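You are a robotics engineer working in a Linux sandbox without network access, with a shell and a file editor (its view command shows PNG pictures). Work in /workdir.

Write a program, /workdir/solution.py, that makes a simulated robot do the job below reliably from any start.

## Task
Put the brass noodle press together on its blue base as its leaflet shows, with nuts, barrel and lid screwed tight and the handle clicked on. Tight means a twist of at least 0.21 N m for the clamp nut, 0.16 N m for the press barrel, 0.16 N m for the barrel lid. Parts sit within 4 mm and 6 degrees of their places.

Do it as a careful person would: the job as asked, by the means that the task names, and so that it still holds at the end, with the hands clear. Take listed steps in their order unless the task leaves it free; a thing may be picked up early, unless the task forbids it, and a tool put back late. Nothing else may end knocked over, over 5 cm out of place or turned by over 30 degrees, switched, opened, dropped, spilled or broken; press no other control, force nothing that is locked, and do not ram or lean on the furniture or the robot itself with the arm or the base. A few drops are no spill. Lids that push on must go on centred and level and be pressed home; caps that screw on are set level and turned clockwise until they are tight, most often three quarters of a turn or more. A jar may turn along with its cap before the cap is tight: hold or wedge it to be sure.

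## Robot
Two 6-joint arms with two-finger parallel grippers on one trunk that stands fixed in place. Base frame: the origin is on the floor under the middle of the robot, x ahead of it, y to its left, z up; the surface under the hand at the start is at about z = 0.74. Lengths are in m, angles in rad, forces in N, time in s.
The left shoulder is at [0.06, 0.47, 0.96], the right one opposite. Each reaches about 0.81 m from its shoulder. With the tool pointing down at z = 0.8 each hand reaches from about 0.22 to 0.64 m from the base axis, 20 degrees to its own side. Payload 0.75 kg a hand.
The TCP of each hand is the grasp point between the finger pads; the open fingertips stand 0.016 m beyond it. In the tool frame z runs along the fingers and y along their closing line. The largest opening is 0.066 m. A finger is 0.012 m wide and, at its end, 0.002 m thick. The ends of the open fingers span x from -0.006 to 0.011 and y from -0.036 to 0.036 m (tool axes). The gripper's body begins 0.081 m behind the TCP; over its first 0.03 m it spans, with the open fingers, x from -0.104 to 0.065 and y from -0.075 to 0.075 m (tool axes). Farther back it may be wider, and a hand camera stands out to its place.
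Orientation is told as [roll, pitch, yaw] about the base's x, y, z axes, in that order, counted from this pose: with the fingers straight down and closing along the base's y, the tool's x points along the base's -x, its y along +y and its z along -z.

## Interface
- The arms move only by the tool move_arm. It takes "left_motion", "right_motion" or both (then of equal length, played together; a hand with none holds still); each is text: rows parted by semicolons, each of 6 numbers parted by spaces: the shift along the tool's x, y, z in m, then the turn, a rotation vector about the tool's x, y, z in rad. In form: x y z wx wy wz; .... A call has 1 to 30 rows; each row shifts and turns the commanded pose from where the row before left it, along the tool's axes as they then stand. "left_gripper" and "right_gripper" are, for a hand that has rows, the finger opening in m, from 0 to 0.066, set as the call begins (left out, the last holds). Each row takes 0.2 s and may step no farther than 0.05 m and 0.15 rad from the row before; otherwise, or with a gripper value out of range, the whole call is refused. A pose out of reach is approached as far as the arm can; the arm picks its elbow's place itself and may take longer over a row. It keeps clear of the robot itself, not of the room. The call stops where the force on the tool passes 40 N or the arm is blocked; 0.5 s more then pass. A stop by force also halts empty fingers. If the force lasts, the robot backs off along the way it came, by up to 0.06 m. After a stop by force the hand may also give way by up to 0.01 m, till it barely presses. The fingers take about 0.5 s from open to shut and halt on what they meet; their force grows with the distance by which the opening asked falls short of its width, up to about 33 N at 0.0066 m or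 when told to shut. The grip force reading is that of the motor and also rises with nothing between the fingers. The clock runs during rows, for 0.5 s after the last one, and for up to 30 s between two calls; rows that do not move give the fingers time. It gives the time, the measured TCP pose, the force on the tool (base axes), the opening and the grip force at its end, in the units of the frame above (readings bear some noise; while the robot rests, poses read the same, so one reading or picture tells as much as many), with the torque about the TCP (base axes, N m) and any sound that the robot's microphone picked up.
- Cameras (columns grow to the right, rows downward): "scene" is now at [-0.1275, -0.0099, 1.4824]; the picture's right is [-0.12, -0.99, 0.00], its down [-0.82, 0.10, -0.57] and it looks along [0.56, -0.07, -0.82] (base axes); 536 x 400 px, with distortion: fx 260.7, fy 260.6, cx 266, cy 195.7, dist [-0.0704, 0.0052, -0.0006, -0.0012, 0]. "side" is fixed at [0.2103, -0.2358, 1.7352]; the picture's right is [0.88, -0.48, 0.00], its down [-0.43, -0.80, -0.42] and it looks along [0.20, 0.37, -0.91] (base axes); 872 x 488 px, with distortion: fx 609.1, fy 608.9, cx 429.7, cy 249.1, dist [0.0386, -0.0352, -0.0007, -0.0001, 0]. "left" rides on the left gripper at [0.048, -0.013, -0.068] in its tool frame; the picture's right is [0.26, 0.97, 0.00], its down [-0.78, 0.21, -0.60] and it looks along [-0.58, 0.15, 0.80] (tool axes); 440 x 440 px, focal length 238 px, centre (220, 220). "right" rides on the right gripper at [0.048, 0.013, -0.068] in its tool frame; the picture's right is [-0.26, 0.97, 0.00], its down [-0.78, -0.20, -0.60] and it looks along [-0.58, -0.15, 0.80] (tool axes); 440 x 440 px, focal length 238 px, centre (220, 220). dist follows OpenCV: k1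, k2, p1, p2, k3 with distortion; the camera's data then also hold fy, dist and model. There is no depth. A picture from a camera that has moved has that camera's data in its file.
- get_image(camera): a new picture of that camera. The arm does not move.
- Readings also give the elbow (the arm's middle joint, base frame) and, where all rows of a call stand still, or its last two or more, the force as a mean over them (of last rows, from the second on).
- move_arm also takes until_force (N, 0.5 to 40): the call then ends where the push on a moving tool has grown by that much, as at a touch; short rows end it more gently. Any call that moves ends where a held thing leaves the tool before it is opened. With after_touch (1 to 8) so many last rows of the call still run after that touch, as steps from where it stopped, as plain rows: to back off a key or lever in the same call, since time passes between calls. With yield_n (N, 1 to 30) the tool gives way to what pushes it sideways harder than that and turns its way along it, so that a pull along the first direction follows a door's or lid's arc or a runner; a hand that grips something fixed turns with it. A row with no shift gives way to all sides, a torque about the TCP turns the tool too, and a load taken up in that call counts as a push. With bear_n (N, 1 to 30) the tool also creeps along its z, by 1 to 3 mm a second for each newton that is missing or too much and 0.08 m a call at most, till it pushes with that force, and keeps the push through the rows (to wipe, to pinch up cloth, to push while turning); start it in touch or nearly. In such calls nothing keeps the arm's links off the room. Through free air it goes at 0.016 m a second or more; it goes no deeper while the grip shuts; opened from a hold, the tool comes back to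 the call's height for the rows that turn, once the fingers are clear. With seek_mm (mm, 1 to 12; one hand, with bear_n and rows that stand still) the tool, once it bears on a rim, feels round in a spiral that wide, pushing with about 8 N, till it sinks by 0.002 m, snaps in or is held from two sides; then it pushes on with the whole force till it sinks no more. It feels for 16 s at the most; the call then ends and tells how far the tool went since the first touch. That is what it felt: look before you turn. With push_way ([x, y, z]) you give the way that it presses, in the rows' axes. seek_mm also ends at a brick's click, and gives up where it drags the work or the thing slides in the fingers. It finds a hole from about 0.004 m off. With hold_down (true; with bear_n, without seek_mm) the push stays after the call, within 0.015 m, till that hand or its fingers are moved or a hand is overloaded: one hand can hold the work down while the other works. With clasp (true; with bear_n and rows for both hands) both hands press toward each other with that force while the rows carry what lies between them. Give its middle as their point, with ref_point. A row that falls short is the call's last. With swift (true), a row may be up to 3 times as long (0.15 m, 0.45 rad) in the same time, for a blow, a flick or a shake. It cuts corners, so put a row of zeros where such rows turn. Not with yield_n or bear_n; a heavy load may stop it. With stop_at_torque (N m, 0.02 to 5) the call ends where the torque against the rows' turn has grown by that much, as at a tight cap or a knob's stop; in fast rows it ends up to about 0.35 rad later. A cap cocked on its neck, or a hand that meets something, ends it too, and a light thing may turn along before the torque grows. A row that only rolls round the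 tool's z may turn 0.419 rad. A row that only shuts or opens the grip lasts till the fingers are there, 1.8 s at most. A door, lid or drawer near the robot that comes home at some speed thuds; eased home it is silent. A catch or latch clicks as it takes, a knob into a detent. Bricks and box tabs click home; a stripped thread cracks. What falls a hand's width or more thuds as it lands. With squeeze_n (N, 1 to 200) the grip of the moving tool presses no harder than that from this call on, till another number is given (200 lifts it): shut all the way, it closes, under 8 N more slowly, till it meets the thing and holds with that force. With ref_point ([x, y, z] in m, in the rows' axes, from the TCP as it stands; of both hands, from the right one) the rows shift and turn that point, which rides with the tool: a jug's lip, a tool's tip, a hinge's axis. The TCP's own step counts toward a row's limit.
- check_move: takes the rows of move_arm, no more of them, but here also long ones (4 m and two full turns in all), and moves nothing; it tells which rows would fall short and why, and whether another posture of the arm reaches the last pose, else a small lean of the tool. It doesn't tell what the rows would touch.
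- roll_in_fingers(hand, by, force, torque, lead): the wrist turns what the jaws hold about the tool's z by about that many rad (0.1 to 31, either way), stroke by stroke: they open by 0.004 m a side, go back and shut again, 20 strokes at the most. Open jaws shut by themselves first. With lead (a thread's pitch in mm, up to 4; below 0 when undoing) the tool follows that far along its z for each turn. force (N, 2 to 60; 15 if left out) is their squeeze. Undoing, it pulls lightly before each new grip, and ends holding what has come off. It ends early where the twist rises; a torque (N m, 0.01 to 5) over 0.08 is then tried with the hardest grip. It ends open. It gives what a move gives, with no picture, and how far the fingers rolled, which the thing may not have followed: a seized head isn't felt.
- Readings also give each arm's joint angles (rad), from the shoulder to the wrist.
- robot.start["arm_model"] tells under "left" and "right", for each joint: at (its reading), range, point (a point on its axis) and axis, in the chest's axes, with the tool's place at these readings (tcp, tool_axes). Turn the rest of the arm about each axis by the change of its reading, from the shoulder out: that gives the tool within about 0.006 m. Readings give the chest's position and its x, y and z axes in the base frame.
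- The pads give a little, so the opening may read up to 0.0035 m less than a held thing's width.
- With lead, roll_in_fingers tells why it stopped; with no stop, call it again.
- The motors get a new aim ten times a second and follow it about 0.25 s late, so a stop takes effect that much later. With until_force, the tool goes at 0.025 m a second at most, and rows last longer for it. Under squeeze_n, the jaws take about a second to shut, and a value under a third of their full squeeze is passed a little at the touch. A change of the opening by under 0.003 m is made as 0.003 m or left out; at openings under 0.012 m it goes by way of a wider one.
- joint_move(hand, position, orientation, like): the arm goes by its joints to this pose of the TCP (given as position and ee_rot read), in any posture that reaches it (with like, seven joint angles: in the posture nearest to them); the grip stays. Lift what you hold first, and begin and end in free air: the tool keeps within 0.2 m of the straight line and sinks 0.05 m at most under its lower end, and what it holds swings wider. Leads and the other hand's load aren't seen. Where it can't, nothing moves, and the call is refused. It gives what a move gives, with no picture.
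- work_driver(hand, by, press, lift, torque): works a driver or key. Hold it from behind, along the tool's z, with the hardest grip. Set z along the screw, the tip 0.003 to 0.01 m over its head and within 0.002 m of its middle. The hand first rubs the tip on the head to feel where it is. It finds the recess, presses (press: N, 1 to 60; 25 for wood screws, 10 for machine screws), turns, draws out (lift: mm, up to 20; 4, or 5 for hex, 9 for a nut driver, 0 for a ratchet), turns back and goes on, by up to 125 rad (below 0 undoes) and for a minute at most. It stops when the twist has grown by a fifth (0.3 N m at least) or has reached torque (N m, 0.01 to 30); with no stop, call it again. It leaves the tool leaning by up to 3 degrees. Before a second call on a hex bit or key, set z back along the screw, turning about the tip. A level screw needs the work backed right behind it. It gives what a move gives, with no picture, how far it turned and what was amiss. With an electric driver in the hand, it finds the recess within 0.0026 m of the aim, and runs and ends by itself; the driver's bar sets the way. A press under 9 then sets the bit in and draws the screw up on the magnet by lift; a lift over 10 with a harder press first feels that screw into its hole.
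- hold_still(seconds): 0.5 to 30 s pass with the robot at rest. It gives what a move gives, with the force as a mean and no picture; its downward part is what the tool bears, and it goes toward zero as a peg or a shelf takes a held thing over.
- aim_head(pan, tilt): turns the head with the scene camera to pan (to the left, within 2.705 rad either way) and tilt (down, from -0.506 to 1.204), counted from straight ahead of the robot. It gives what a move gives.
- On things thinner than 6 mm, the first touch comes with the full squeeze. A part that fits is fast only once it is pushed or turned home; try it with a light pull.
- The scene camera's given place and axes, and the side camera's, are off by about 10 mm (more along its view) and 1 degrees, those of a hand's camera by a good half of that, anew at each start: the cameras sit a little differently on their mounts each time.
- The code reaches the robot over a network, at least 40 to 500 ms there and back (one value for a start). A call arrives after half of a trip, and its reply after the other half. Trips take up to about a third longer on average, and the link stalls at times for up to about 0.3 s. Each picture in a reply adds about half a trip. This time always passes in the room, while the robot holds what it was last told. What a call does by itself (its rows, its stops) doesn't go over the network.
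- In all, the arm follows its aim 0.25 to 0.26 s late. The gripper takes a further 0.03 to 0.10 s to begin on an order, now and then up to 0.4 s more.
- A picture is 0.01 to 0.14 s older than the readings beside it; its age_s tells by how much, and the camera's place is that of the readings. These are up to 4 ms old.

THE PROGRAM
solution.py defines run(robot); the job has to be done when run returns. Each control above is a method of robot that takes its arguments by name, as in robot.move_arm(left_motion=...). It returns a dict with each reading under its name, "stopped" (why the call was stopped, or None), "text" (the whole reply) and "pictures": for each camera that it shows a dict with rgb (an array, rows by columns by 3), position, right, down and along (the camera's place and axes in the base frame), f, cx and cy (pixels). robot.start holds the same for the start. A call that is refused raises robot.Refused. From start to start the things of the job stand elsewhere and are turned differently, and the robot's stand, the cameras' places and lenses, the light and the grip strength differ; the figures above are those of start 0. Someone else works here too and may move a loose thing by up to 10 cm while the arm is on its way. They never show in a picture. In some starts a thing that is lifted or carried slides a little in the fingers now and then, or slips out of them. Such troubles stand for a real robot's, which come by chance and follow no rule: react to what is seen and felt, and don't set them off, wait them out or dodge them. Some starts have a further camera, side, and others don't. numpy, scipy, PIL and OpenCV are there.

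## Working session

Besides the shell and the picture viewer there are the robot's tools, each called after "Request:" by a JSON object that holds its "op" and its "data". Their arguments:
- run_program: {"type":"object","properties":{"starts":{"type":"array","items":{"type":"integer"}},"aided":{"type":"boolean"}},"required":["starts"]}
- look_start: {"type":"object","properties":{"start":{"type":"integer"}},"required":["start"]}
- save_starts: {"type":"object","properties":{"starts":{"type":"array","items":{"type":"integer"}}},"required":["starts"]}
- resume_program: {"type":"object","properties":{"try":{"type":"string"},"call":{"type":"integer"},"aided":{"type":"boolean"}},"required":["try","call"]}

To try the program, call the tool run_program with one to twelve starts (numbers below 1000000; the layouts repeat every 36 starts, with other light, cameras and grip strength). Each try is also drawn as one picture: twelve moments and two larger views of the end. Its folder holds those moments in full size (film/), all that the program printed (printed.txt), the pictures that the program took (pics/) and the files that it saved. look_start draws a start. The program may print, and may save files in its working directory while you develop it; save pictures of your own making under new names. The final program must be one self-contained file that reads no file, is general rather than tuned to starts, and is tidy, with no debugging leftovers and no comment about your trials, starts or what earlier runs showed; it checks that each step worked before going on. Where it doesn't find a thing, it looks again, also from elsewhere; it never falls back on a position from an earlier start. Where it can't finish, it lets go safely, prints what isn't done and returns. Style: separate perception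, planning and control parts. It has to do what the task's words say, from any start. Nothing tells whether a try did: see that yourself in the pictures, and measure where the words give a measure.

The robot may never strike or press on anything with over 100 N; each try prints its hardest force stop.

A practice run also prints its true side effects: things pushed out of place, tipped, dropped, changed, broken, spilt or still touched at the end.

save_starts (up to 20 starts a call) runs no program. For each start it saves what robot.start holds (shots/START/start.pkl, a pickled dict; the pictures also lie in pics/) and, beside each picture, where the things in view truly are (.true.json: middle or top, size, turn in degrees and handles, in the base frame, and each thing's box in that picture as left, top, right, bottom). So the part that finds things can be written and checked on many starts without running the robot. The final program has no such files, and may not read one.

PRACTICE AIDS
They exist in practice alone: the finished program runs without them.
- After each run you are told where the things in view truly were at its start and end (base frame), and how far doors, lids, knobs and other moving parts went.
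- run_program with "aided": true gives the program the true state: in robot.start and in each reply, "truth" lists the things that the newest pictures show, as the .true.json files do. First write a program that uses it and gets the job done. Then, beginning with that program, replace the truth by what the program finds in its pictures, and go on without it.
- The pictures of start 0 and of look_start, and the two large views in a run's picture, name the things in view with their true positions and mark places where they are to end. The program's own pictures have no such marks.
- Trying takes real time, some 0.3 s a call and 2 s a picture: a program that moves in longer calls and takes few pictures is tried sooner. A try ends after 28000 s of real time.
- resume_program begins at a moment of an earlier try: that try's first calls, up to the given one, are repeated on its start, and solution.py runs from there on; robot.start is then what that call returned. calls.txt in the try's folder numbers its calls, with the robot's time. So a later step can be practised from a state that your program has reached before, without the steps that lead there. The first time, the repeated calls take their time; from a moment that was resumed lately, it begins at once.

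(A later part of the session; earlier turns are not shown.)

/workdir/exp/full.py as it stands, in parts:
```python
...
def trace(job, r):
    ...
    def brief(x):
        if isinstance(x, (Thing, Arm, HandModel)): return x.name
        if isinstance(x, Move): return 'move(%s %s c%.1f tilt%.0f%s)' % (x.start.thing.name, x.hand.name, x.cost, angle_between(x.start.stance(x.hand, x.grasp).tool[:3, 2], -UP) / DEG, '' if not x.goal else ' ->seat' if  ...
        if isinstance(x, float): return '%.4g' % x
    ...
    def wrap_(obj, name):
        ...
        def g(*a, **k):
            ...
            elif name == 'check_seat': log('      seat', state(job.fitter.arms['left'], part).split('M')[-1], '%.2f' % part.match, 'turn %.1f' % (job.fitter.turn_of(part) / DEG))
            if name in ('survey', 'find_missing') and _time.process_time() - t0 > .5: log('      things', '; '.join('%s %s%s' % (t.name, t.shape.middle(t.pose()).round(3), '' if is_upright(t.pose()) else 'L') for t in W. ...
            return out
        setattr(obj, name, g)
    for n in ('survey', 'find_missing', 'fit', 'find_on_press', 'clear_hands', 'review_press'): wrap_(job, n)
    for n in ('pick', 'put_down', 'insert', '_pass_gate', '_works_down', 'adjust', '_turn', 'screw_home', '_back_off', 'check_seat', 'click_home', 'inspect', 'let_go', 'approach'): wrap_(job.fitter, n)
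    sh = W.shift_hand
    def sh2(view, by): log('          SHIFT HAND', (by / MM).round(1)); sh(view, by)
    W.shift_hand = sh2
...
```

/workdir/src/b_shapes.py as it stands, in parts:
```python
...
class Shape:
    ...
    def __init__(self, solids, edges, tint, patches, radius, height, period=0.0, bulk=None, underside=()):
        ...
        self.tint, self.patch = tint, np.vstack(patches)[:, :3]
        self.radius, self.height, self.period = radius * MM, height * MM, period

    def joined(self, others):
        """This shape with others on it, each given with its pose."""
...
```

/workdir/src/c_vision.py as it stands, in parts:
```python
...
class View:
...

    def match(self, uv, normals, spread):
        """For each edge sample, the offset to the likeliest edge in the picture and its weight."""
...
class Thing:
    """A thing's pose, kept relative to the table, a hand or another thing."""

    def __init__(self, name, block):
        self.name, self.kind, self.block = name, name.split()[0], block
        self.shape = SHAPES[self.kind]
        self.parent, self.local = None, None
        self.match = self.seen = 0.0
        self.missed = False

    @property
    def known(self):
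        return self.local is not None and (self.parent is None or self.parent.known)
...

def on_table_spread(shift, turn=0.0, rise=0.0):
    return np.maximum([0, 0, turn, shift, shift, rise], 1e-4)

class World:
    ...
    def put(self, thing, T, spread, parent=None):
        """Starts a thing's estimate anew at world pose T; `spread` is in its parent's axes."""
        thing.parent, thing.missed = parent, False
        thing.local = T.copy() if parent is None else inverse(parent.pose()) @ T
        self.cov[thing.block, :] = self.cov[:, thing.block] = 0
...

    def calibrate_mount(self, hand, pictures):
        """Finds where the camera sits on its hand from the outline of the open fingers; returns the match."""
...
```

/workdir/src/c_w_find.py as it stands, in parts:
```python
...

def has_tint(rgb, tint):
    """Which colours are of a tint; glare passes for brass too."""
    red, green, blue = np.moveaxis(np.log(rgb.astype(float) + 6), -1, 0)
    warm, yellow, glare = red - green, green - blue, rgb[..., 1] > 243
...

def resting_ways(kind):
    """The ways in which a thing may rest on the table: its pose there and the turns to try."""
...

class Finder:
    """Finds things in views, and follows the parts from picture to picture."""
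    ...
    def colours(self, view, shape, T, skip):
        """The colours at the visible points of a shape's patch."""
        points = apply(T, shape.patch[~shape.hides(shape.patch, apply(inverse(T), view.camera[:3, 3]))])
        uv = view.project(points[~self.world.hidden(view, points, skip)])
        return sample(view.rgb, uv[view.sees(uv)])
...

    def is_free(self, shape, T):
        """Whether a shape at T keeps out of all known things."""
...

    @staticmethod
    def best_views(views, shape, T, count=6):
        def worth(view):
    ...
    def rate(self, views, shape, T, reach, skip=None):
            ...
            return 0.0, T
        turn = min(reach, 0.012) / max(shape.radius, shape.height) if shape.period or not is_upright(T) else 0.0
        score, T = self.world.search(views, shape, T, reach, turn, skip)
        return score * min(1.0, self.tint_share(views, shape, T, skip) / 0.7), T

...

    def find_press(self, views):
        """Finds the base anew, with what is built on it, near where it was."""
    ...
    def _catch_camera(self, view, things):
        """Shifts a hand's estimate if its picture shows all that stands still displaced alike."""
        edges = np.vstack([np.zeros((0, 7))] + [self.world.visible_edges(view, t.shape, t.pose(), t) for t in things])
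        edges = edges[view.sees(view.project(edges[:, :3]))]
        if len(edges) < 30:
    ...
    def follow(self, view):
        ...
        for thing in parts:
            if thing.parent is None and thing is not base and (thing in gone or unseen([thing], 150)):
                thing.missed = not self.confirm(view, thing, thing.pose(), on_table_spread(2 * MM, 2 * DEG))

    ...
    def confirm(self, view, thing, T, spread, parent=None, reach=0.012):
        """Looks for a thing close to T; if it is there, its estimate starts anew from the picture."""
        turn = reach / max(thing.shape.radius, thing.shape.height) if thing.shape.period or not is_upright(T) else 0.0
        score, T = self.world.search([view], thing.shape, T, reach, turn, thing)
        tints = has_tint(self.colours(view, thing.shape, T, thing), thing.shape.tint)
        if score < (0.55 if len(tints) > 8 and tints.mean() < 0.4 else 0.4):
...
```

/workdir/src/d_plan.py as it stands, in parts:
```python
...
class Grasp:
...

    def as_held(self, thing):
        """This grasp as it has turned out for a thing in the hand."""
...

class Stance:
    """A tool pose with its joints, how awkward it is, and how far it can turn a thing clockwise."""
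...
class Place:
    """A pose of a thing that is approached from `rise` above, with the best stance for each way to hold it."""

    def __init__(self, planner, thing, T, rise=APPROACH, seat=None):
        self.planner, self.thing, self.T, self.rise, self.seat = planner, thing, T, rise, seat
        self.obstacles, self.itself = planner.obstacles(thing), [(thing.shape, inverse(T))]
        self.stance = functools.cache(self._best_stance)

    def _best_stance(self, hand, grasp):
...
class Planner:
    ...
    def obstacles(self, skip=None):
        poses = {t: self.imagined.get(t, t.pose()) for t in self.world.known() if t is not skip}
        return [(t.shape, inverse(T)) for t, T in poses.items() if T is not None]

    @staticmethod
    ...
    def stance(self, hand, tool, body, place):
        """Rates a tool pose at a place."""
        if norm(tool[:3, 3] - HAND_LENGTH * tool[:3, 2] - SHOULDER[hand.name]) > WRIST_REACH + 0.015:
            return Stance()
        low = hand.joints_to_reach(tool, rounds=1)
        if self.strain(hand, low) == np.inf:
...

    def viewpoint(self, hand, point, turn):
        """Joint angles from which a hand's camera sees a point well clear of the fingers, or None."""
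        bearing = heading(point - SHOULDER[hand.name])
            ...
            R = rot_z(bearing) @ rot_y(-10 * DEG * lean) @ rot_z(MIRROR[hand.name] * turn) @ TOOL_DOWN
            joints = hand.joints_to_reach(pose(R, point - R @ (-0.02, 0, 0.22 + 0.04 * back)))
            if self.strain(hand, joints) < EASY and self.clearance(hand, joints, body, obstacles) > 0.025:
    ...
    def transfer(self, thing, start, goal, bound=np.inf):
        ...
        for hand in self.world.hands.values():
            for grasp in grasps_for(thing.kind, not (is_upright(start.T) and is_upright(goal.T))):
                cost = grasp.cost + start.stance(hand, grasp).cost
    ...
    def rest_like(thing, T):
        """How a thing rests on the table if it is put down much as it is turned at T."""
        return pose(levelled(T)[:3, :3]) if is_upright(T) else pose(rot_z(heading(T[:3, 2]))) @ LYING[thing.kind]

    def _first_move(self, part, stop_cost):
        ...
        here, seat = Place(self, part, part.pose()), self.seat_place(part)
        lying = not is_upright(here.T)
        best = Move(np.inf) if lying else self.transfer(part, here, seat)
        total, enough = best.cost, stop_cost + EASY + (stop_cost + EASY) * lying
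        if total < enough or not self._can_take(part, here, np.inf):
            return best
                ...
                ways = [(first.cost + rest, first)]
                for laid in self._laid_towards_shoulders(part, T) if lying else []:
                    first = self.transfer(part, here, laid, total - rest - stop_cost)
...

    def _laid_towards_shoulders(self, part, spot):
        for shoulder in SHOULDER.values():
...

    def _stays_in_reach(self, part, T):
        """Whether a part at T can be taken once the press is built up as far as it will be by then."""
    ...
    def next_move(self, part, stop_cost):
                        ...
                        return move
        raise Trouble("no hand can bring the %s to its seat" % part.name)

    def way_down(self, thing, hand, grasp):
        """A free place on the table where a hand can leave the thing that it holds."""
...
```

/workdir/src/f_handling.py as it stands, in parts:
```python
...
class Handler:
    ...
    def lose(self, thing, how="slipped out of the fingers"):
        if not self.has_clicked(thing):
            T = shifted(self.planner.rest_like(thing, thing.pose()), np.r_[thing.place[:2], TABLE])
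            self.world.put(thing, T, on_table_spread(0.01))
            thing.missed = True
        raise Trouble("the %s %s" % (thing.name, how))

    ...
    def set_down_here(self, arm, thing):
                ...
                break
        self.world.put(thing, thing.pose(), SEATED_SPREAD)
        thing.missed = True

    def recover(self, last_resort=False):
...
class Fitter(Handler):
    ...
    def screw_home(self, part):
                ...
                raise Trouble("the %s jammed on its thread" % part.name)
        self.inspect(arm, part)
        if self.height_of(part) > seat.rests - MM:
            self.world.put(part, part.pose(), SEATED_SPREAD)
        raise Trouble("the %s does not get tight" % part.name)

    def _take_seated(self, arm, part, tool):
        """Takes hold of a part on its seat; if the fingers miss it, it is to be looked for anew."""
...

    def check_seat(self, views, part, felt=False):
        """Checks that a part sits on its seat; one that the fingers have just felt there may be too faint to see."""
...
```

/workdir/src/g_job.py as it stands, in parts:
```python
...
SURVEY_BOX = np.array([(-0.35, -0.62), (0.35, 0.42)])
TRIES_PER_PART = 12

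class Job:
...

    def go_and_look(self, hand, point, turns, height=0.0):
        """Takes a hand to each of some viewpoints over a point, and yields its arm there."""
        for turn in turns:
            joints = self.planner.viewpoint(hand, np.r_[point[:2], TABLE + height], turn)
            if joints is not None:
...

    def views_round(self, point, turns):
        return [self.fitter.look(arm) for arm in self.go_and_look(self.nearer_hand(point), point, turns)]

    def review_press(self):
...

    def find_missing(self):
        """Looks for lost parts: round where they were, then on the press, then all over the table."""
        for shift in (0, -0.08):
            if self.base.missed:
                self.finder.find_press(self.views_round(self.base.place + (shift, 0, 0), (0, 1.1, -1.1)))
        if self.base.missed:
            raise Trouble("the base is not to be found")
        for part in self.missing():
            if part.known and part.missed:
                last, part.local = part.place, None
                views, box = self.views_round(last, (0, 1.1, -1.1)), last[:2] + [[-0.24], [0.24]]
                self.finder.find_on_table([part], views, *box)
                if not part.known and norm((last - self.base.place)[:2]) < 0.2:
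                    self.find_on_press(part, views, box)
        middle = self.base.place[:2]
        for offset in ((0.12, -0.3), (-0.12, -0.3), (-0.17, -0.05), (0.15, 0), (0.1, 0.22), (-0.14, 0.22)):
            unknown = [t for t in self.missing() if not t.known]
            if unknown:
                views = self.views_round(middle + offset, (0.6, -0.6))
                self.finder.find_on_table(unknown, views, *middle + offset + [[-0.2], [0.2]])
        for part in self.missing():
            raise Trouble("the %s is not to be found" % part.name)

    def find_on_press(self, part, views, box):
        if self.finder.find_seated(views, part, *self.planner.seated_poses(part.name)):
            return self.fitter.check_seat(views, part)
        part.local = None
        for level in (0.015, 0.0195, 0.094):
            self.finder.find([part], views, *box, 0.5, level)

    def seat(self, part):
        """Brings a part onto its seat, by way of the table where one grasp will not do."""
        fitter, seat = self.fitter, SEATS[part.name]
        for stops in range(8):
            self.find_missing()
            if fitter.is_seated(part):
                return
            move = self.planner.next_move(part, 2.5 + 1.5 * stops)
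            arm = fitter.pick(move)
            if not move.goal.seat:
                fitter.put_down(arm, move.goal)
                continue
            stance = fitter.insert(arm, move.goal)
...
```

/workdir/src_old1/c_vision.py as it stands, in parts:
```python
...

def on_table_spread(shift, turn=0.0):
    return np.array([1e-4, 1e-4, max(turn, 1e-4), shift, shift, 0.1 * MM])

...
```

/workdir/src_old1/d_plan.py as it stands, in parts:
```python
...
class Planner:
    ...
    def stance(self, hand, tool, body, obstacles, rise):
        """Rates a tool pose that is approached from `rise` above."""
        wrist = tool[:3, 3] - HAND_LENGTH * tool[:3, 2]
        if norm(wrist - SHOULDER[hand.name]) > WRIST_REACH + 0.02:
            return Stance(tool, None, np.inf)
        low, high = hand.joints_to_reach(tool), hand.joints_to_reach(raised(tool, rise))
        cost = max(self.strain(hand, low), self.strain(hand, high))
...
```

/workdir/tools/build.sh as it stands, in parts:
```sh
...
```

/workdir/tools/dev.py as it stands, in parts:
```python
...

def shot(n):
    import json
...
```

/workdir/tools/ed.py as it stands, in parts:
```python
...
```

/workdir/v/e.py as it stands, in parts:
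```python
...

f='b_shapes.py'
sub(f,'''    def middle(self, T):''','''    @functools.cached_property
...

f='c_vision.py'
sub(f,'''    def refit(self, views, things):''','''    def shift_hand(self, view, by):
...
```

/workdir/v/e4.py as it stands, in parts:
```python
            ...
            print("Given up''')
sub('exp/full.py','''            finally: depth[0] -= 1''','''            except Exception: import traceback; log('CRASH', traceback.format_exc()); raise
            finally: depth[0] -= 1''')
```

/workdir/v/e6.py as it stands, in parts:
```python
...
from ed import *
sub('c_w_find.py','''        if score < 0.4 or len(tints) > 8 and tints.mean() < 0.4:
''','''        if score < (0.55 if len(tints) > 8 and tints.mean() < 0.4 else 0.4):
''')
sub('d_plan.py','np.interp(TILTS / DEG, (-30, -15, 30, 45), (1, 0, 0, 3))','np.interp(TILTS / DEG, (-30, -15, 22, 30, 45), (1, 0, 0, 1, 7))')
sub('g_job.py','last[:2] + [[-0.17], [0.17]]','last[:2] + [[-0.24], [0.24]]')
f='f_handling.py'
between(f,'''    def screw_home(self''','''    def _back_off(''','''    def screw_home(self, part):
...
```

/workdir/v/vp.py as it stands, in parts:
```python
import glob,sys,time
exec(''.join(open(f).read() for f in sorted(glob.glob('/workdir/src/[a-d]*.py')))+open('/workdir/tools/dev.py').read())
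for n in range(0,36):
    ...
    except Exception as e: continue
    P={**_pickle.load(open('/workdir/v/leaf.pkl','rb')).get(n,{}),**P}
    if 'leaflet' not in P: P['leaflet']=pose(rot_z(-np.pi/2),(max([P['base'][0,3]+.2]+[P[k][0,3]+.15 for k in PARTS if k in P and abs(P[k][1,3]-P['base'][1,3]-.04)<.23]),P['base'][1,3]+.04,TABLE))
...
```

```bash
cd /workdir && python3 - <<'E'
import sys; sys.path.insert(0,'tools')
from ed import *
# ---- planning
between('d_plan.py','    def as_held(self, thing):','class Stance:','''    def at(self, tool):
        other = copy.copy(self)
        other.tool = tool
        return other

    def as_held(self, thing):
        """This grasp as it has turned out for a thing in the hand."""
        return self.at(inverse(thing.local))


# Width, finger opening and height of the grasp, in mm.
ROUND_GRASPS = {"nut": (29.5, 44, 8.5), "die": (40.8, 55, 12), "barrel": (44.4, 64, 76), "lid": (55.6, 66, 10)}


def upright_grasps(kind):
    if kind == "dish":
        return [Grasp(2, 22, 14, t, aside=50.7 * s) for t in TILTS for s in (-1, 1)]
    if kind == "bridge":
        return ([Grasp(58, 66, 5, t) for t in TILTS]
                + [Grasp(50.6, 64, 13, t, yaw * DEG, floor=8.5, cost=1.5)
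                   for t in TILTS[3:-2] for yaw in (-50, -25, 25, 50)])
    if kind == "handle":
        return [Grasp(28, 46, 17, t, yaw * DEG, cost=abs(yaw) / 50) for t in TILTS for yaw in (0, -25, 25)]
    if kind == "plunger":
        piston_unseen = np.interp(TILTS / DEG, (-30, -15, 22, 30, 45), (1, 0, 0, 1, 7))
        return [Grasp(10.8, 34, 100, t, cost=cost) for t, cost in zip(TILTS, piston_unseen)]
    return [Grasp(*ROUND_GRASPS[kind], t) for t in TILTS]


def turning_grasps(kind):
    """Grasps for a part that is not upright where it is taken, or where it is put down."""
    if kind in ("barrel", "plunger"):
        width, opening, heights = (44.4, 66, (48, 36, 60, 72)) if kind == "barrel" else (10.8, 30, (40, 60))
        return [Grasp(width, opening, h, t, floor=-np.inf, cost=abs(h - heights[0]) / 40)
                for h in heights for t in np.r_[-135:-40:9, 45:136:9] * DEG]
    if kind == "handle":
        on_bar = [Grasp(15, 24, 0, t, floor=-np.inf) for t in TILTS[3:-3:3]]
        return [g.at(pose(rot_x(roll), (x, 0, 20 * MM)) @ g.tool)
                for g in on_bar for x in (-0.03, 0.03) for roll in np.r_[-105:-44:7.5, 45:106:7.5] * DEG]
    if kind in ROUND_GRASPS:
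        grasps = [Grasp(*ROUND_GRASPS[kind], t * DEG, floor=0 if abs(t) < 55 else -np.inf) for t in np.r_[-90:91:7.5]]
        return grasps + [g.at(SHAPES[kind].upside_down @ g.tool) for g in grasps]
    return upright_grasps(kind)


@functools.cache
def grasps_for(kind, turning):
    return turning_grasps(kind) if turning else upright_grasps(kind)


def alike_poses(shape, T):
    """The poses in which a thing looks as it does at T; for an upright one they follow clockwise."""
    if attitude(T) == LYING and not shape.period:
        level = np.arctan2(-T[2, 1], -T[2, 0])
        return [spun(T, level + side + roll * DEG) for side in (0, np.pi) for roll in (0, -15, 15, -30, 30, -42, 42)]
    return [spun(T, -a) for a in np.arange(0, 2 * np.pi - 1e-6, shape.period or SPIN_STEP)]


''')
sub('d_plan.py','''        if norm(tool[:3, 3] - HAND_LENGTH * tool[:3, 2] - SHOULDER[hand.name]) > WRIST_REACH + 0.015:
            return Stance()
''','''        wrist = tool[:3, 3] - HAND_LENGTH * tool[:3, 2]
        if norm(wrist - SHOULDER[hand.name]) > WRIST_REACH + 0.015 or apply(tool, body[0])[:, 2].min() < TABLE - MM:
            return Stance()
''')
sub('d_plan.py','''grasps_for(thing.kind, not (is_upright(start.T) and is_upright(goal.T))):''','''grasps_for(thing.kind, start.turns > 0 or goal.turns > 0):''')
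sub('d_plan.py','''        self.stance = functools.cache(self._best_stance)
''','''        self.turns = {UPRIGHT: 0, LYING: 1, FLIPPED: 2}[attitude(T)]
        self.stance = functools.cache(self._best_stance)
''')
sub('d_plan.py','''    """A pose of a thing that is approached from `rise` above, with the best stance for each way to hold it."""
''','''    """A pose of a thing that is approached from `rise` above, with the best stance for each way to hold it.

    `turns` is the number of quarter turns that would set the thing upright.
    """
''')
sub('d_plan.py','''        return pose(levelled(T)[:3, :3]) if is_upright(T) else pose(rot_z(heading(T[:3, 2]))) @ LYING[thing.kind]
''','''        rest = {LYING: ON_SIDE, FLIPPED: ON_TOP}.get(attitude(T), {}).get(thing.kind, np.eye(4))
        level_axis = 2 if attitude(rest) == LYING else 0
        return pose(rot_z(heading(T[:3, level_axis]) - heading(rest[:3, level_axis]))) @ rest
''')
sub('d_plan.py','''        lying = not is_upright(here.T)
        best = Move(np.inf) if lying else self.transfer(part, here, seat)
        total, enough = best.cost, stop_cost + EASY + (stop_cost + EASY) * lying
''','''        best = Move(np.inf) if here.turns else self.transfer(part, here, seat)
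        total, enough = best.cost, (stop_cost + EASY) * (1 + here.turns)
''')
sub('d_plan.py','''                for laid in self._laid_towards_shoulders(part, T) if lying else []:''','''                for laid in self._laid_at(part, T) if here.turns and part.kind in ON_SIDE else []:''')
between('d_plan.py','    def _laid_towards_shoulders','    def _stays_in_reach','''    def _laid_at(self, part, spot):
        """Places at a spot where a part lies with its top towards a shoulder; a flat one also square to that."""
        asides = (0,) if part.shape.height > 0.05 else (0, np.pi / 2, -np.pi / 2)
        for shoulder, aside in itertools.product(SHOULDER.values(), asides):
            T = pose(rot_z(heading(shoulder - spot[:3, 3]) + aside)) @ ON_SIDE[part.kind]
            T = shifted(T, spot[:3, 3] - part.shape.middle(T) * (1, 1, 0))
            if self.room_at(part, T, self.obstacles(part)) > 0.012:
                yield Place(self, part, T)

    def _can_take(self, part, place, bound):
        return any(place.stance(hand, grasp).cost < bound
                   for grasp in grasps_for(part.kind, place.turns > 0) for hand in self.world.hands.values())

''')
sub('d_plan.py','''    def viewpoint(self, hand, point, turn):
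        """Joint angles from which a hand's camera sees a point well clear of the fingers, or None."""''','''    def viewpoint(self, hand, point, turn, distance):
        """Joint angles from which a hand's camera sees a point well clear of the fingers, or None."""''')
sub('d_plan.py','''point - R @ (-0.02, 0, 0.22 + 0.04 * back)))''','''point - R @ (0.025 - 0.2 * distance, 0, distance + 0.04 * back)))''')
# ---- perception
sub('c_w_find.py','''        turn = min(reach, 0.012) / max(shape.radius, shape.height) if shape.period or not is_upright(T) else 0.0
        score, T = self.world.search(views, shape, T, reach, turn, skip)
''','''        score, T = self.world.search(views, shape, T, reach, turn_within(shape, T, min(reach, 0.012)), skip)
''')
sub('c_w_find.py','''        turn = reach / max(thing.shape.radius, thing.shape.height) if thing.shape.period or not is_upright(T) else 0.0
        score, T = self.world.search([view], thing.shape, T, reach, turn, thing)
''','''        score, T = self.world.search([view], thing.shape, T, reach, turn_within(thing.shape, T, reach), thing)
''')
between('c_w_find.py','def resting_ways(kind):','class Finder:','''def resting_ways(kind, fallen=False):
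    """The ways in which a thing may have been put down, or have `fallen`: its pose and the turns to try."""
    shape = SHAPES[kind]
    if kind == "leaflet":
        return [(np.eye(4), np.arange(-120, -59, 1.5) * DEG)]
    ways = [(np.eye(4), np.arange(0, shape.period, 5 * MM / shape.radius) if shape.period else [0.0])]
    if kind in ON_SIDE and (fallen or shape.height > 0.05):
        step = max(5 * DEG, 4 * MM / max(shape.radius, shape.height / 2))
        ways.append((ON_SIDE[kind], np.arange(0, 2 * np.pi, step)))
    if kind in ON_TOP and fallen:
        ways.append((ON_TOP[kind], [0.0]))
    return ways


def turn_within(shape, T, reach):
    """The turn about the upright that shifts a shape's outline by about `reach`; none where it would not show."""
    return reach / max(shape.radius, shape.height) if shape.period or attitude(T) == LYING else 0.0


''')
E
sed -i 's/^def shot(n):/def is_upright(T): return attitude(T) == UPRIGHT\n\n\ndef shot(n):/' tools/dev.py
cat > tools/p3.py <<'E'
"""offline planner test: a part upset at its start place (or a given place), press built up to it"""
import glob,sys,time
exec(''.join(open(f).read() for f in sorted(glob.glob('/workdir/src/[a-d]*.py')))+open('/workdir/tools/dev.py').read())
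rng=np.random.default_rng(0)
for n in map(int,sys.argv[1:]):
    start,P=shot(n); t0=time.time()
    P={**_pickle.load(open('/workdir/v/leaf.pkl','rb')).get(n,{}),**P}
    if 'leaflet' not in P: P['leaflet']=pose(rot_z(-np.pi/2),(max([P['base'][0,3]+.2]+[P[k][0,3]+.15 for k in PARTS if abs(P[k][1,3]-P['base'][1,3]-.04)<.23]),P['base'][1,3]+.04,TABLE))
    W=World(start,list(P)); pl=Planner(W); out=[]
    for k,T in P.items(): W.put(W[k],T,on_table_spread(.001))
    ex=P['stand'][0,3]-.245 if 'stand' in P else min(P[k][0,3] for k in PARTS if k in P)-.05; ly=max(P[k][1,3] for k in PARTS if k in P)+.07
    W.table=cv2.convexHull(np.float32([(ex,ly),(ex,-.6),(.9,-.6),(.9,ly)]))
    for name,seat in SEATS.items():
        if name not in P: continue
        t=W[name]; s=name[:3]+' '; t1=time.time()
        rest={'nut 1':ON_TOP,'nut 2':ON_SIDE,'die':ON_SIDE,'lid':ON_TOP,'handle':ON_SIDE,'barrel':ON_TOP}.get(name)
        if rest:
            T=pose(rot_z(rng.uniform(0,6.3)))@rest[t.kind]; T=shifted(T,np.r_[t.shape.middle(t.pose())[:2]-t.shape.middle(T)[:2],TABLE]); W.put(t,T,on_table_spread(.001))
            try:
                for k in range(7):
                    m=pl.next_move(t,2.5+1.5*k); st=m.start.stance(m.hand,m.grasp); g=m.goal.stance(m.hand,m.grasp)
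                    s+='%s%.0f%s'%(m.hand.name[0],m.cost,'ULF'[m.goal.turns])
                    W.put(m.goal.thing,m.goal.T,on_table_spread(.001))
                    if m.goal.thing is not t: s+='(%s)'%m.goal.thing.name
                    if m.goal.seat: break
                    s+='>'
            except Trouble as e: s+='FAIL'+str(t.place.round(2))
            out.append(s+' %.0fs'%(time.time()-t1))
        W.put(t,pl.seat_pose(name,seat.home),on_table_spread(.001))
    print(n,' | '.join(out),flush=True)
E
(timeout 560 python3 tools/p3.py 0 1 2 > v/a.txt 2>&1 &) ; timeout 560 python3 tools/p3.py 4 6 9; cat v/a.txt
```

```text
4 nut l4L>l4U>l0U 17s | nut r4U>r0U 7s | die r0L>r5U>l1U 15s | bar r5L>r6U>r2U 13s | lid r5L>l7U>l3U 21s | han r4U>l1U 6s
6 nut l4L>l4U>l0U 14s | nut r6U>r2U 6s | die r0L>r4U>l1U 15s | bar r4L>r5U>l2U 14s | lid r4L>r4U>l3U 10s | han r0L>r5U>l1U 59s
9 nut l4L>l4U>l0U 16s | nut r0L>r5U>l3U 11s | die r0L>r5U>l1U 11s | bar l5L>l6U>l2U 20s | lid r4L>r4U>l3U 14s | han r6U>r4U 6s
0 nut l4L>l4U>l0U 11s | nut l4U>r3U 7s | die r1L>r4U>l1U 13s | bar r4L>r5U>l2U 16s | lid r4L>r5U>l3U 14s | han r5U>l2U 3s
1 nut r0L(barrel)>r5L>r5U>l0U 137s | nut l4U>r2U 7s | die r5U>l1U 7s | bar r4L>r6U>l2U 16s | lid FAIL[0.57 0.1  0.76] 1s | han r5U>l1U 22s
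```

```bash
cd /workdir && cat v/a.txt | tail -1; python3 - <<'E'
import sys; sys.path.insert(0,'tools')
from ed import *
sub('c_vision.py','''    def match(self, uv, normals, spread):''','''    def without(self, edges):
        """A copy of the view in which these edges are blotted out."""
        blot = np.zeros_like(self.usable)
        ends = [np.int32(np.round(self.project(edges[:, :3] + half * edges[:, 3:6]))) for half in (-0.5, 0.5)]
        cv2.polylines(blot, list(np.stack(ends, 1)[self.sees(ends[0]) & self.sees(ends[1])]), False, 1, 3)
        other = copy.copy(self)
        other.usable, other.tensor = self.usable * (1 - blot), self.tensor * (1 - blot)[..., None]
        return other

    def match(self, uv, normals, spread):''')
sub('c_vision.py','''    def calibrate_mount(self, hand, pictures):''','''    def fit_freely(self, views, shape, T):
        """The pose near T, leaning as it may, that best fits the edges in some views."""
        damping = np.diag(np.repeat([1 / (10 * DEG), 1 / (5 * MM)], 3) ** 2)
        for spread in (5, 4, 3, 2, 1.5, 1):
            middle = shape.middle(T)
            equations = [self._edge_equations(v, self.visible_edges(v, shape, T), middle, spread)[:2] for v in views]
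            H, b = (sum(terms) for terms in zip(*equations))
            T = nudged(pose(p=middle), np.linalg.solve(H + damping, b)) @ shifted(T, -middle)
        return T

    def calibrate_mount(self, hand, pictures):''')
sub('c_vision.py','''    @staticmethod
    def _edge_equations''','''    def edges_of(self, view, things):
        return np.vstack([np.zeros((0, 7))] + [self.visible_edges(view, t.shape, t.pose(), t) for t in things])

    @staticmethod
    def _edge_equations''')
sub('c_w_find.py','''        edges = np.vstack([np.zeros((0, 7))] + [self.world.visible_edges(view, t.shape, t.pose(), t) for t in things])
''','''        edges = self.world.edges_of(view, things)
''')
sub('c_w_find.py','''        """The colours at the visible points of a shape's patch."""
        points = apply(T, shape.patch[~shape.hides(shape.patch, apply(inverse(T), view.camera[:3, 3]))])
''','''        """The colours at the points of a shape's patch; where its top is in view, at the visible ones only."""
        eye = apply(inverse(T), view.camera[:3, 3])
        points = apply(T, shape.patch[~shape.hides(shape.patch, eye)] if eye[2] > shape.height else shape.patch)
''')
between('c_w_find.py','    def is_free(self, shape, T):','    @staticmethod\n    def best_views','''    def leeway(self, shape, T):
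        """The gap from a shape at T to the nearest known thing; it is negative where they overlap."""
        def gap(a, A, b, B):
            points = apply(inverse(B) @ A, np.vstack([a.fixed_edges[:, :3], a.patch, a.filling]))
            return np.min([s.distance(points) for s in b.solids])
        near = [(t.shape, t.pose()) for t in self.world.known()
                if norm(t.shape.middle(t.pose()) - shape.middle(T)) < t.shape.extent + shape.extent + 0.01]
        return min([0.01] + [min(gap(shape, T, *other), gap(*other, shape, T)) for other in near])

    def is_free(self, shape, T):
        return self.leeway(shape, T) > -0.9 * MM

    def can_rest(self, shape, T):
        """Whether a shape at T about touches the table or a thing, and pierces none."""
        return -4 * MM < min(self.leeway(shape, T), shape.outline(T)[:, 2].min() - TABLE) < 5 * MM

''')
sub('b_shapes.py','''        self.radius, self.height, self.period = radius * MM, height * MM, period
''','''        self.radius, self.height, self.period = radius * MM, height * MM, period
        self.extent = np.hypot(self.radius, self.height / 2)
''')
sub('c_w_find.py','''    def find_press(self, views):''','''    def _flat_guesses(self, views, part, point, reach):
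        """Poses near a point in which a part would rest flat on the table, or at some height on other things."""
        shape, sweep = part.shape, Sweep(views, point[:2] - reach - part.shape.extent, point[:2] + reach + part.shape.extent)
        for (rest, yaws), level in itertools.product(resting_ways(part.kind, fallen=True), FALL_LEVELS):
            poses = sweep.candidates(shape, raised(rest, level), yaws, 12)
            poses = (T for T in poses if np.abs(shape.middle(T) - point)[:2].max() < reach and self.can_rest(shape, T))
            yield from itertools.islice(poses, 2 if level else 8)

    def _leaning_guesses(self, views, shape, T):
        """The poses into which a shape settles when it is fitted to views from T, and from leans all round."""
        middle, views = shape.middle(T), self.best_views(views, shape, T, 4)
        leans = [rot_z(way)[0] * angle for angle in (0.2, 0.55) for way in np.arange(6) * np.pi / 3 + angle]
        for lean in [np.zeros(3)] + leans:
            start = pose(rot(lean), middle) @ shifted(T, UP * norm(lean) * shape.radius / 2 - middle)
            fitted = self.world.fit_freely(views, shape, self.world.search(views, shape, start, 6 * MM)[1])
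            if self.can_rest(shape, fitted):
                yield fitted

    def _rate_singly(self, views, shape, T):
        """The mean score of a pose in some views, each of which may be a little off."""
        views = self.best_views(views, shape, T)
        weights = [1 / norm(v.camera[:3, 3] - shape.middle(T)) ** 2 for v in views]
        return np.average([self.rate([v], shape, T, MM)[0] for v in views], weights=weights) if views else 0.0

    def guesses(self, views, part, point, reach, seated):
        """The likeliest poses of a fallen part near a point, one for each place, as (score, pose), the best first."""
        shape = part.shape
        views = [view.without(self.world.edges_of(view, self.world.known())) for view in views]
        seated = [T for T in seated if np.abs(shape.middle(T) - point)[:2].max() < reach]
        flat = [self.rate(views, shape, T, 4 * MM) for T in [*seated, *self._flat_guesses(views, part, point, reach)]]
        offers = []
        for _, T in apart(shape, flat, lambda A, B: attitude(A) != attitude(B))[:4]:
            offers.append((self._rate_singly(views, shape, T), T))
            offers += [(LEANING_ODDS * self._rate_singly(views, shape, L), L) for L in self._leaning_guesses(views, shape, T)]
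        return apart(shape, offers)

    def find_press(self, views):''')
sub('c_w_find.py','''class Finder:''','''def apart(shape, offers, differ=lambda A, B: False):
    """Offers of (score, pose), the best first, without those that lie close to a better one and do not differ from it."""
    kept = []
    for score, T in sorted(offers, key=lambda offer: -offer[0]):
        if all(norm(shape.middle(T) - shape.middle(better)) > 0.025 or differ(T, better) for _, better in kept):
            kept.append((score, T))
    return kept


class Finder:''')
sub('c_w_find.py','''

def has_tint''','''FALL_LEVELS = np.r_[0, 9, 15, 19.5, 27:88:6, 94, 101, 109, 117] * MM
LEANING_ODDS = 0.88


def has_tint''')
# job
sub('g_job.py','''    def go_and_look(self, hand, point, turns, height=0.0):''','''    def go_and_look(self, hand, point, turns, height=0.0, distance=0.22):''')
sub('g_job.py','''np.r_[point[:2], TABLE + height], turn)''','''np.r_[point[:2], TABLE + height], turn, distance)''')
sub('g_job.py','''    def views_round(self, point, turns):
        return [self.fitter.look(arm) for arm in self.go_and_look(self.nearer_hand(point), point, turns)]
''','''    def views_round(self, point, turns, **where):
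        return [self.fitter.look(arm) for arm in self.go_and_look(self.nearer_hand(point), point, turns, **where)]
''')
between('g_job.py','    def find_missing(self):','    def seat(self, part):','''    def find_missing(self):
        """Looks for lost parts: round where they were, then all over the table."""
        for shift in (0, -0.08):
            if self.base.missed:
                self.finder.find_press(self.views_round(self.base.place + (shift, 0, 0), (0, 1.1, -1.1)))
        if self.base.missed:
            raise Trouble("the base is not to be found")
        last_seen = {part: part.shape.middle(part.pose()) for part in self.missing() if part.known}
        for part in last_seen:
            part.local = None
        for part, point in last_seen.items():
            self.search(part, point, self.views_round(point, (0, 1.1, -1.1)))
        for offset in SEARCH:
            if self.missing():
                point = self.base.place[:2] + offset
                views = self.views_round(point, (0.6, -0.6))
                for part in self.missing():
                    if not part.known:
                        self.search(part, np.r_[point, TABLE], views)
        for part in self.missing():
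            raise Trouble("the %s is not to be found" % part.name)

    def search(self, part, point, views):
        """Finds a part however it lies round a point: picks the likeliest places in views, and looks at them closely."""
        seated = self.planner.seated_poses(part.name)[0] if self.is_next(part) else []
        for score, T in self.finder.guesses(views, part, point, 0.22, seated)[:3]:
            if score > 0.3:
                place = part.shape.middle(T)
                close = self.views_round(place, (0.9, -0.9), height=place[2] - TABLE, distance=0.08 + part.shape.radius)
                for score, T in self.finder.guesses(close + views, part, place, 0.025, seated)[:1]:
                    if score > 0.45:
                        return self.fitter.place_found(part, T, close + views)

    def is_next(self, part):
        return part.name == next(name for name in SEATS if name not in self.done)

''')
sub('g_job.py','''TRIES_PER_PART = 12''','''SEARCH = ((0, 0), (0.12, -0.3), (-0.12, -0.3), (-0.17, -0.05), (0.15, 0), (0.1, 0.22), (-0.14, 0.22))
TRIES_PER_PART = 12''')
sub('g_job.py','''            move = self.planner.next_move(part, 2.5 + 1.5 * stops)
''','''            move = self.planner.next_move(part, 2.5 + 1.5 * stops)
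            if not move.hand:
                part.missed = True
                raise Trouble("no hand can bring the %s to its seat" % part.name)
''')
sub('d_plan.py','''        raise Trouble("no hand can bring the %s to its seat" % part.name)

    def way_down''','''        return Move(np.inf)

    def way_down''')
between('f_handling.py','    def check_seat(self, views, part, felt=False):',None,'''    def sits_well(self, part, T):
        """Whether a part at T is on its seat, as nearly as sight can tell."""
        seat, base = SEATS[part.name], self.world["base"].pose()
        aside, lean, high = seat.play
        off = T[:3, 3] - self.planner.centred_pose(part.name, seat.rests)[:3, 3]
        turn = wrap(heading(T[:3, 0]) - heading(base[:3, 0]), part.shape.period) if part.shape.period else 0.0
        return (norm(off[:2]) < aside and seat.home - seat.rests - 0.01 < off[2] < high
                and angle_between(T[:3, 2], UP) < lean and (abs(turn) < 4 * DEG or seat.clicks))

    def check_seat(self, views, part, felt=False):
        """Checks that a part sits on its seat; one that the fingers have just felt there may be too faint to see."""
        height = self.height_of(part)
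        if not self.finder.find_seated(views, part, *self.planner.seated_poses(part.name)):
            if not felt:
                self.lose(part, "is not on its seat")
            self.pin(part, height)
        if not (self.sits_well(part, part.pose()) or self.has_clicked(part)):
            self.lose(part, "sits askew")

    def place_found(self, part, T, views):
        """Takes it that a lost part is at T, be that on the table, on other things or on its seat."""
        flat = shifted(self.planner.rest_like(part, T), np.r_[T[:2, 3], TABLE])
        if norm(twist_between(flat, T)[:3]) < 3 * DEG and norm(flat[:3, 3] - T[:3, 3]) < 2 * MM:
            self.world.put(part, flat, on_table_spread(2.5 * MM, 2 * DEG))
        else:
            self.world.put(part, T, 2 * SEATED_SPREAD)
        self.world.refit(views, [t for t in self.finder.parts() if not t.missed])
        if part.name in SEATS and self.sits_well(part, part.pose()):
            self.world.put(part, part.pose(), SEATED_SPREAD, self.world["base"])
''')
E
grep -n "level" src/c_w_find.py | sed -n 1,40p | cut -c1-150
```

```text
1 nut r0L(barrel)>r5L>r5U>l0U 137s | nut l4U>r2U 7s | die r5U>l1U 7s | bar r4L>r6U>l2U 16s | lid FAIL[0.57 0.1  0.76] 1s | han r5U>l1U 22s
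45:    """The level edges that several views show, laid onto a grid over the table."""
49:        self.views, self.levels = views, {}
53:    def level(self, height):
55:        if height not in self.levels:
67:            self.levels[height] = total / weights
68:        return self.levels[height]
71:        """For each cell, how well the level edges of a shape at T, shifted there, are borne out."""
85:            score[here] += factor * self.level(round(point[2] / (3 * MM)) * 3 * MM)[there]
181:    def offers(self, sweep, kind, shape, level=0.0):
182:        """Likely poses of a thing that stands `level` over the table, with their scores."""
184:            for T in sweep.candidates(shape, raised(rest, level), yaws, 5 if len(yaws) > 1 else 12):
188:    def find(self, things, views, low, high, least, level=0.0):
189:        """Gives places to the unknown things that the views show in a box, standing `level` over the table."""
193:                  for score, T in self.offers(sweep, kind, SHAPES[kind], level)]
197:                self.world.put(thing, T, on_table_spread(2.5 * MM, 2 * DEG, 2 * MM if level else 0))
212:        for (rest, yaws), level in itertools.product(resting_ways(part.kind, fallen=True), FALL_LEVELS):
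213:            poses = sweep.candidates(shape, raised(rest, level), yaws, 12)
215:            yield from itertools.islice(poses, 2 if level else 8)
```

```bash
cd /workdir && pkill -f p3.py; python3 - <<'E'
import sys; sys.path.insert(0,'tools')
from ed import *
sub('c_w_find.py','''    def offers(self, sweep, kind, shape, level=0.0):
        """Likely poses of a thing that stands `level` over the table, with their scores."""
        for rest, yaws in resting_ways(kind):
            for T in sweep.candidates(shape, raised(rest, level), yaws, 5 if len(yaws) > 1 else 12):''','''    def offers(self, sweep, kind, shape):
        """Likely poses of a thing on the table, with their scores."""
        for rest, yaws in resting_ways(kind):
            for T in sweep.candidates(shape, rest, yaws, 5 if len(yaws) > 1 else 12):''')
sub('c_w_find.py','''    def find(self, things, views, low, high, least, level=0.0):
        """Gives places to the unknown things that the views show in a box, standing `level` over the table."""''','''    def find(self, things, views, low, high, least):
        """Gives places to the unknown things that the views show in a box on the table."""''')
sub('c_w_find.py','SHAPES[kind], level)]','SHAPES[kind])]')
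sub('c_w_find.py','on_table_spread(2.5 * MM, 2 * DEG, 2 * MM if level else 0))','on_table_spread(2.5 * MM, 2 * DEG))')
sub('c_vision.py','''def on_table_spread(shift, turn=0.0, rise=0.0):
    return np.maximum([0, 0, turn, shift, shift, rise], 1e-4)''','''def on_table_spread(shift, turn=0.0):
    return np.maximum([0, 0, turn, shift, shift, 0], 1e-4)''')
sub('c_vision.py','''    """A thing's pose, kept relative to the table, a hand or another thing."""
''','''    """A thing's pose, kept relative to the table, a hand or another thing.

    It is `missed` while it isn't seen at that pose, and `fallen` if it may then lie any way up.
    """
''')
sub('c_vision.py','''        self.missed = False

    @property
    def known''','''        self.missed = self.fallen = False

    @property
    def known''')
sub('c_vision.py','''        thing.parent, thing.missed = parent, False
''','''        thing.parent, thing.missed, thing.fallen = parent, False, False
''')
sub('c_w_find.py','''            if thing.parent is None and thing is not base and (thing in gone or unseen([thing], 150)):
''','''            loose = thing.parent is None and thing is not base and not thing.fallen
            if loose and (thing in gone or unseen([thing], 150)):
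''')
sub('f_handling.py','''        if not self.has_clicked(thing):
            T = shifted(self.planner.rest_like(thing, thing.pose()), np.r_[thing.place[:2], TABLE])
            self.world.put(thing, T, on_table_spread(0.01))
            thing.missed = True
        raise''','''        if not self.has_clicked(thing):
            self.world.put(thing, raised(thing.pose(), (TABLE - thing.place[2]) * thing.held), on_table_spread(0.01))
            thing.missed = thing.fallen = True
        raise''')
sub('f_handling.py','''        self.world.put(thing, thing.pose(), SEATED_SPREAD)
        thing.missed = True
''','''        self.world.put(thing, thing.pose(), SEATED_SPREAD)
        thing.missed = thing.fallen = True
''')
sub('f_handling.py','''        self.inspect(arm, part)
        if self.height_of(part) > seat.rests - MM:
            self.world.put(part, part.pose(), SEATED_SPREAD)
        raise Trouble("the %s does not get tight" % part.name)
''','''        self.inspect(arm, part)
        if self.height_of(part) > seat.rests - MM:
            part.astray = True
            self.lose(part, "does not take its thread")
        raise Trouble("the %s does not get tight" % part.name)
''')
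sub('d_plan.py','''        poses = {t: self.imagined.get(t, t.pose()) for t in self.world.known() if t is not skip}
        return [(t.shape, inverse(T)) for t, T in poses.items() if T is not None]
''','''        poses = {t: t.pose() for t in self.world.known()} | self.imagined
        return [(t.shape, inverse(T)) for t, T in poses.items() if T is not None and t is not skip]
''')
E
grep -n "on_table_spread(" src/*.py | grep -v "def " | awk -F'on_table_spread' '{print $2}' | sort | uniq -c
```

```text
      1 (0.01))
      1 (0.015, 3 * DEG))
      1 (0.15 * MM, 0.05 * DEG))
      2 (1.2 * MM, 0.7 * DEG))
      1 (2 * MM, 2 * DEG))
      3 (2.5 * MM, 2 * DEG))
      1 (2.5 * MM, 3 * DEG))
      1 (3 * MM, 2 * DEG))
```

```bash
cd /workdir && python3 - <<'E'
import sys; sys.path.insert(0,'tools')
from ed import *
sub('f_handling.py','''            part.astray = True
            self.lose(part, "does not take its thread")
''','''            self.world.put(part, part.pose(), SEATED_SPREAD)
''')
between('g_job.py','        last_seen = {','    def is_next','''        last_seen = {part: part.shape.middle(part.pose()) for part in self.missing() if part.known}
        for part in last_seen:
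            part.local = None
        for part, point in last_seen.items():
            self.search([part], point, (0, 1.1, -1.1))
        for offset in SEARCH:
            unknown = [part for part in self.missing() if not part.known]
            if unknown:
                self.search(unknown, self.base.place + np.r_[offset, 0], (0.6, -0.6))
        for part in self.missing():
            raise Trouble("the %s is not to be found" % part.name)

    def search(self, parts, point, turns):
        """Finds parts however they lie round a point: picks the likeliest places, and looks at these closely."""
        seated = {part: self.planner.seated_poses(part.name)[0] for part in parts if self.is_next(part)}
        with self.planner.imagining({part: poses[0] for part, poses in seated.items()}):
            views = self.views_round(point, turns)
        for part in parts:
            for T in self.finder.guesses(views, part, point, 0.22, seated.get(part, []), 0.3)[:3]:
                place = part.shape.middle(T)
                with self.planner.imagining({part: T}):
                    close = self.views_round(place, (0.9, -0.9), height=place[2] - TABLE, distance=0.08 + part.shape.extent)
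                sure = self.finder.guesses(close + views, part, place, 0.025, seated.get(part, []), 0.45)
                if sure:
                    self.fitter.place_found(part, sure[0], close + views)
                    break

''')
sub('c_w_find.py','''    def guesses(self, views, part, point, reach, seated):
        """The likeliest poses of a fallen part near a point, one for each place, as (score, pose), the best first."""''','''    def guesses(self, views, part, point, reach, seated, least):
        """The poses of a fallen part near a point that score more than `least`: one for each place, the best first."""''')
sub('c_w_find.py','''        return apart(shape, offers)
''','''        return [T for score, T in apart(shape, offers) if score > least]
''')
sub('exp/full.py',"'find_on_press', ","'search', ")
sub('exp/full.py',"""    sh = W.shift_hand
""","""    ap = globals()['apart']; n_ = [0]
    def ap2(shape, offers, *a):
        out = ap(shape, offers, *a)
        show = lambda l: '; '.join('%.2f %s %s%.0f' % (s, (shape.middle(T) - UP * TABLE).round(3), 'ULF'[attitude(T)], angle_between(T[:3, 2], UP) / DEG) for s, T in l)
        log('%d        %s' % (r.n, 'flat ' if a else 'final'), show(out[:4]), *([] if a else ['|| by way', show(ap(shape, offers, lambda A, B: attitude(A) != attitude(B))[1:3])])); return out
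    globals()['apart'] = ap2
    sh = W.shift_hand
""")
sub('exp/full.py',"'up' if is_upright(x.goal.T) else 'lying'","'ULF'[x.goal.turns]")
sub('exp/full.py',"'' if is_upright(t.pose()) else 'L')","' LF'[attitude(t.pose())].strip())")
E
cat > exp/slip.py <<'E'
# practice only: lets go of a carried part on its way, to exercise the recovery
def sabotage(job, r, chance, lean, seed):
    F, W = job.fitter, job.world; rng = np.random.default_rng(seed); dropped = set(); travel = F.travel
    def travel2(arm, joints, opening=None):
        held = F.held_by(arm)
        if held and held.name not in dropped and rng.random() < chance.get(held.kind, 0):
            dropped.add(held.name); follow = arm.follow
            def follow2(path, **k):
                del arm.follow
                n = max(1, int(len(path) * rng.uniform(0.05, 1.0))); follow(path[:n])
                if lean and held.place[2] > TABLE + .05:
                    arm.move(arm.pose() @ pose(rot_y(rng.uniform(-1, 1) * lean * DEG)))
                log('%d SABOTAGE' % r.n, held.name, held.place.round(3), 'from base', apply(inverse(W['base'].pose()), held.place).round(3))
                arm.follow(path[n:n + 1] or [arm.joints], grip=min(OPEN, arm.opening + 0.007)); arm.send([arm.command] * 2, grip=OPEN)
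                F.lose(held)
            arm.follow = follow2
        return travel(arm, joints, opening)
    F.travel = travel2
def go_on(job):
    job.persist(job.survey, 3)
    for name in SEATS:
        try: job.persist(functools.partial(job.fit, job.world[name]), 5)
        except Trouble as e:
            print('FAILED', name, e); log('FAILED', name, e); job.clear_hands(); job.done.append(name)
            if name not in ('dish', 'nut 1', 'nut 2', 'die'): break
            t = job.world[name]; t.local = None; globals()['PARTS'] = tuple(p for p in PARTS if p != name)
def run(robot):
    global LOG
    LOG = open('dev.txt', 'w'); r = DevRobot(robot, *REPLAY); job = Job(r); trace(job, r)
    seed = int(1e4 * abs(r.start['left_position'][0] + 7 * r.start['right_position'][1]))
    sabotage(job, r, dict(dish=.5, bridge=.3, nut=.7, die=.8, barrel=.3, plunger=.4, lid=.7, handle=.7), 15, seed)
    go_on(job); log('END', r.n, r.last['time_s'], 'cpu', _time.process_time())
E
cat > exp/flip.py <<'E'
# practice only: turns parts over with the planner, then lets the job find and right them
def upset(job, r, name, rests):
    F, P, W = job.fitter, job.planner, job.world; part = W[name]
    for rest in rests:
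        here = Place(P, part, part.pose()); best = Move(np.inf)
        for spot in P.free_spots(part, np.array([.3, .5 * part.place[1]]), [np.eye(4)], 8):
            goals = list(P._laid_at(part, spot)) if rest == 'side' else [Place(P, part, spot @ part.shape.upside_down)]
            for goal in goals:
                if rest == 'side' and len(rests) > 1 and not P.transfer(part, goal, Place(P, part, spot @ part.shape.upside_down)).hand: continue
                m = P.transfer(part, here, goal, best.cost)
                if m.hand: best = m
            if best.cost < 7: break
        if not best.hand: log('UPSET', name, rest, 'no way'); return
        arm = F.pick(best); F.put_down(arm, best.goal); log('%d UPSET' % r.n, name, rest, part.shape.middle(part.pose()).round(3))
    part.missed = part.fallen = True
def run(robot):
    global LOG
    LOG = open('dev.txt', 'w'); r = DevRobot(robot, *REPLAY); job = Job(r); trace(job, r); job.survey(); job.find_missing(); W = job.world
    for name, rests in (('nut 1', ('side', 'top')), ('nut 2', ('side',)), ('die', ('side',)), ('lid', ('side', 'top')), ('handle', ('side',))):
        part = W[name]
        try:
            upset(job, r, name, rests); job.find_missing()
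            for k in range(3):
                if attitude(part.pose()) == UPRIGHT: break
                m = job.planner._first_move(part, 2.5 + 1.5 * k)
                if not m.hand: log('NO MOVE', name); break
                job.fitter.put_down(job.fitter.pick(m), m.goal)
            part.missed = part.fallen = True; job.find_missing(); log('%d RESULT' % r.n, name, 'ULF'[attitude(part.pose())])
        except Trouble as e:
            log('RESULT', name, 'trouble', e); job.clear_hands()
    log('END', r.n, r.last['time_s'], 'cpu', _time.process_time())
E
tools/build.sh exp/full.py exp/flip.py
```

```text
(no output)
```

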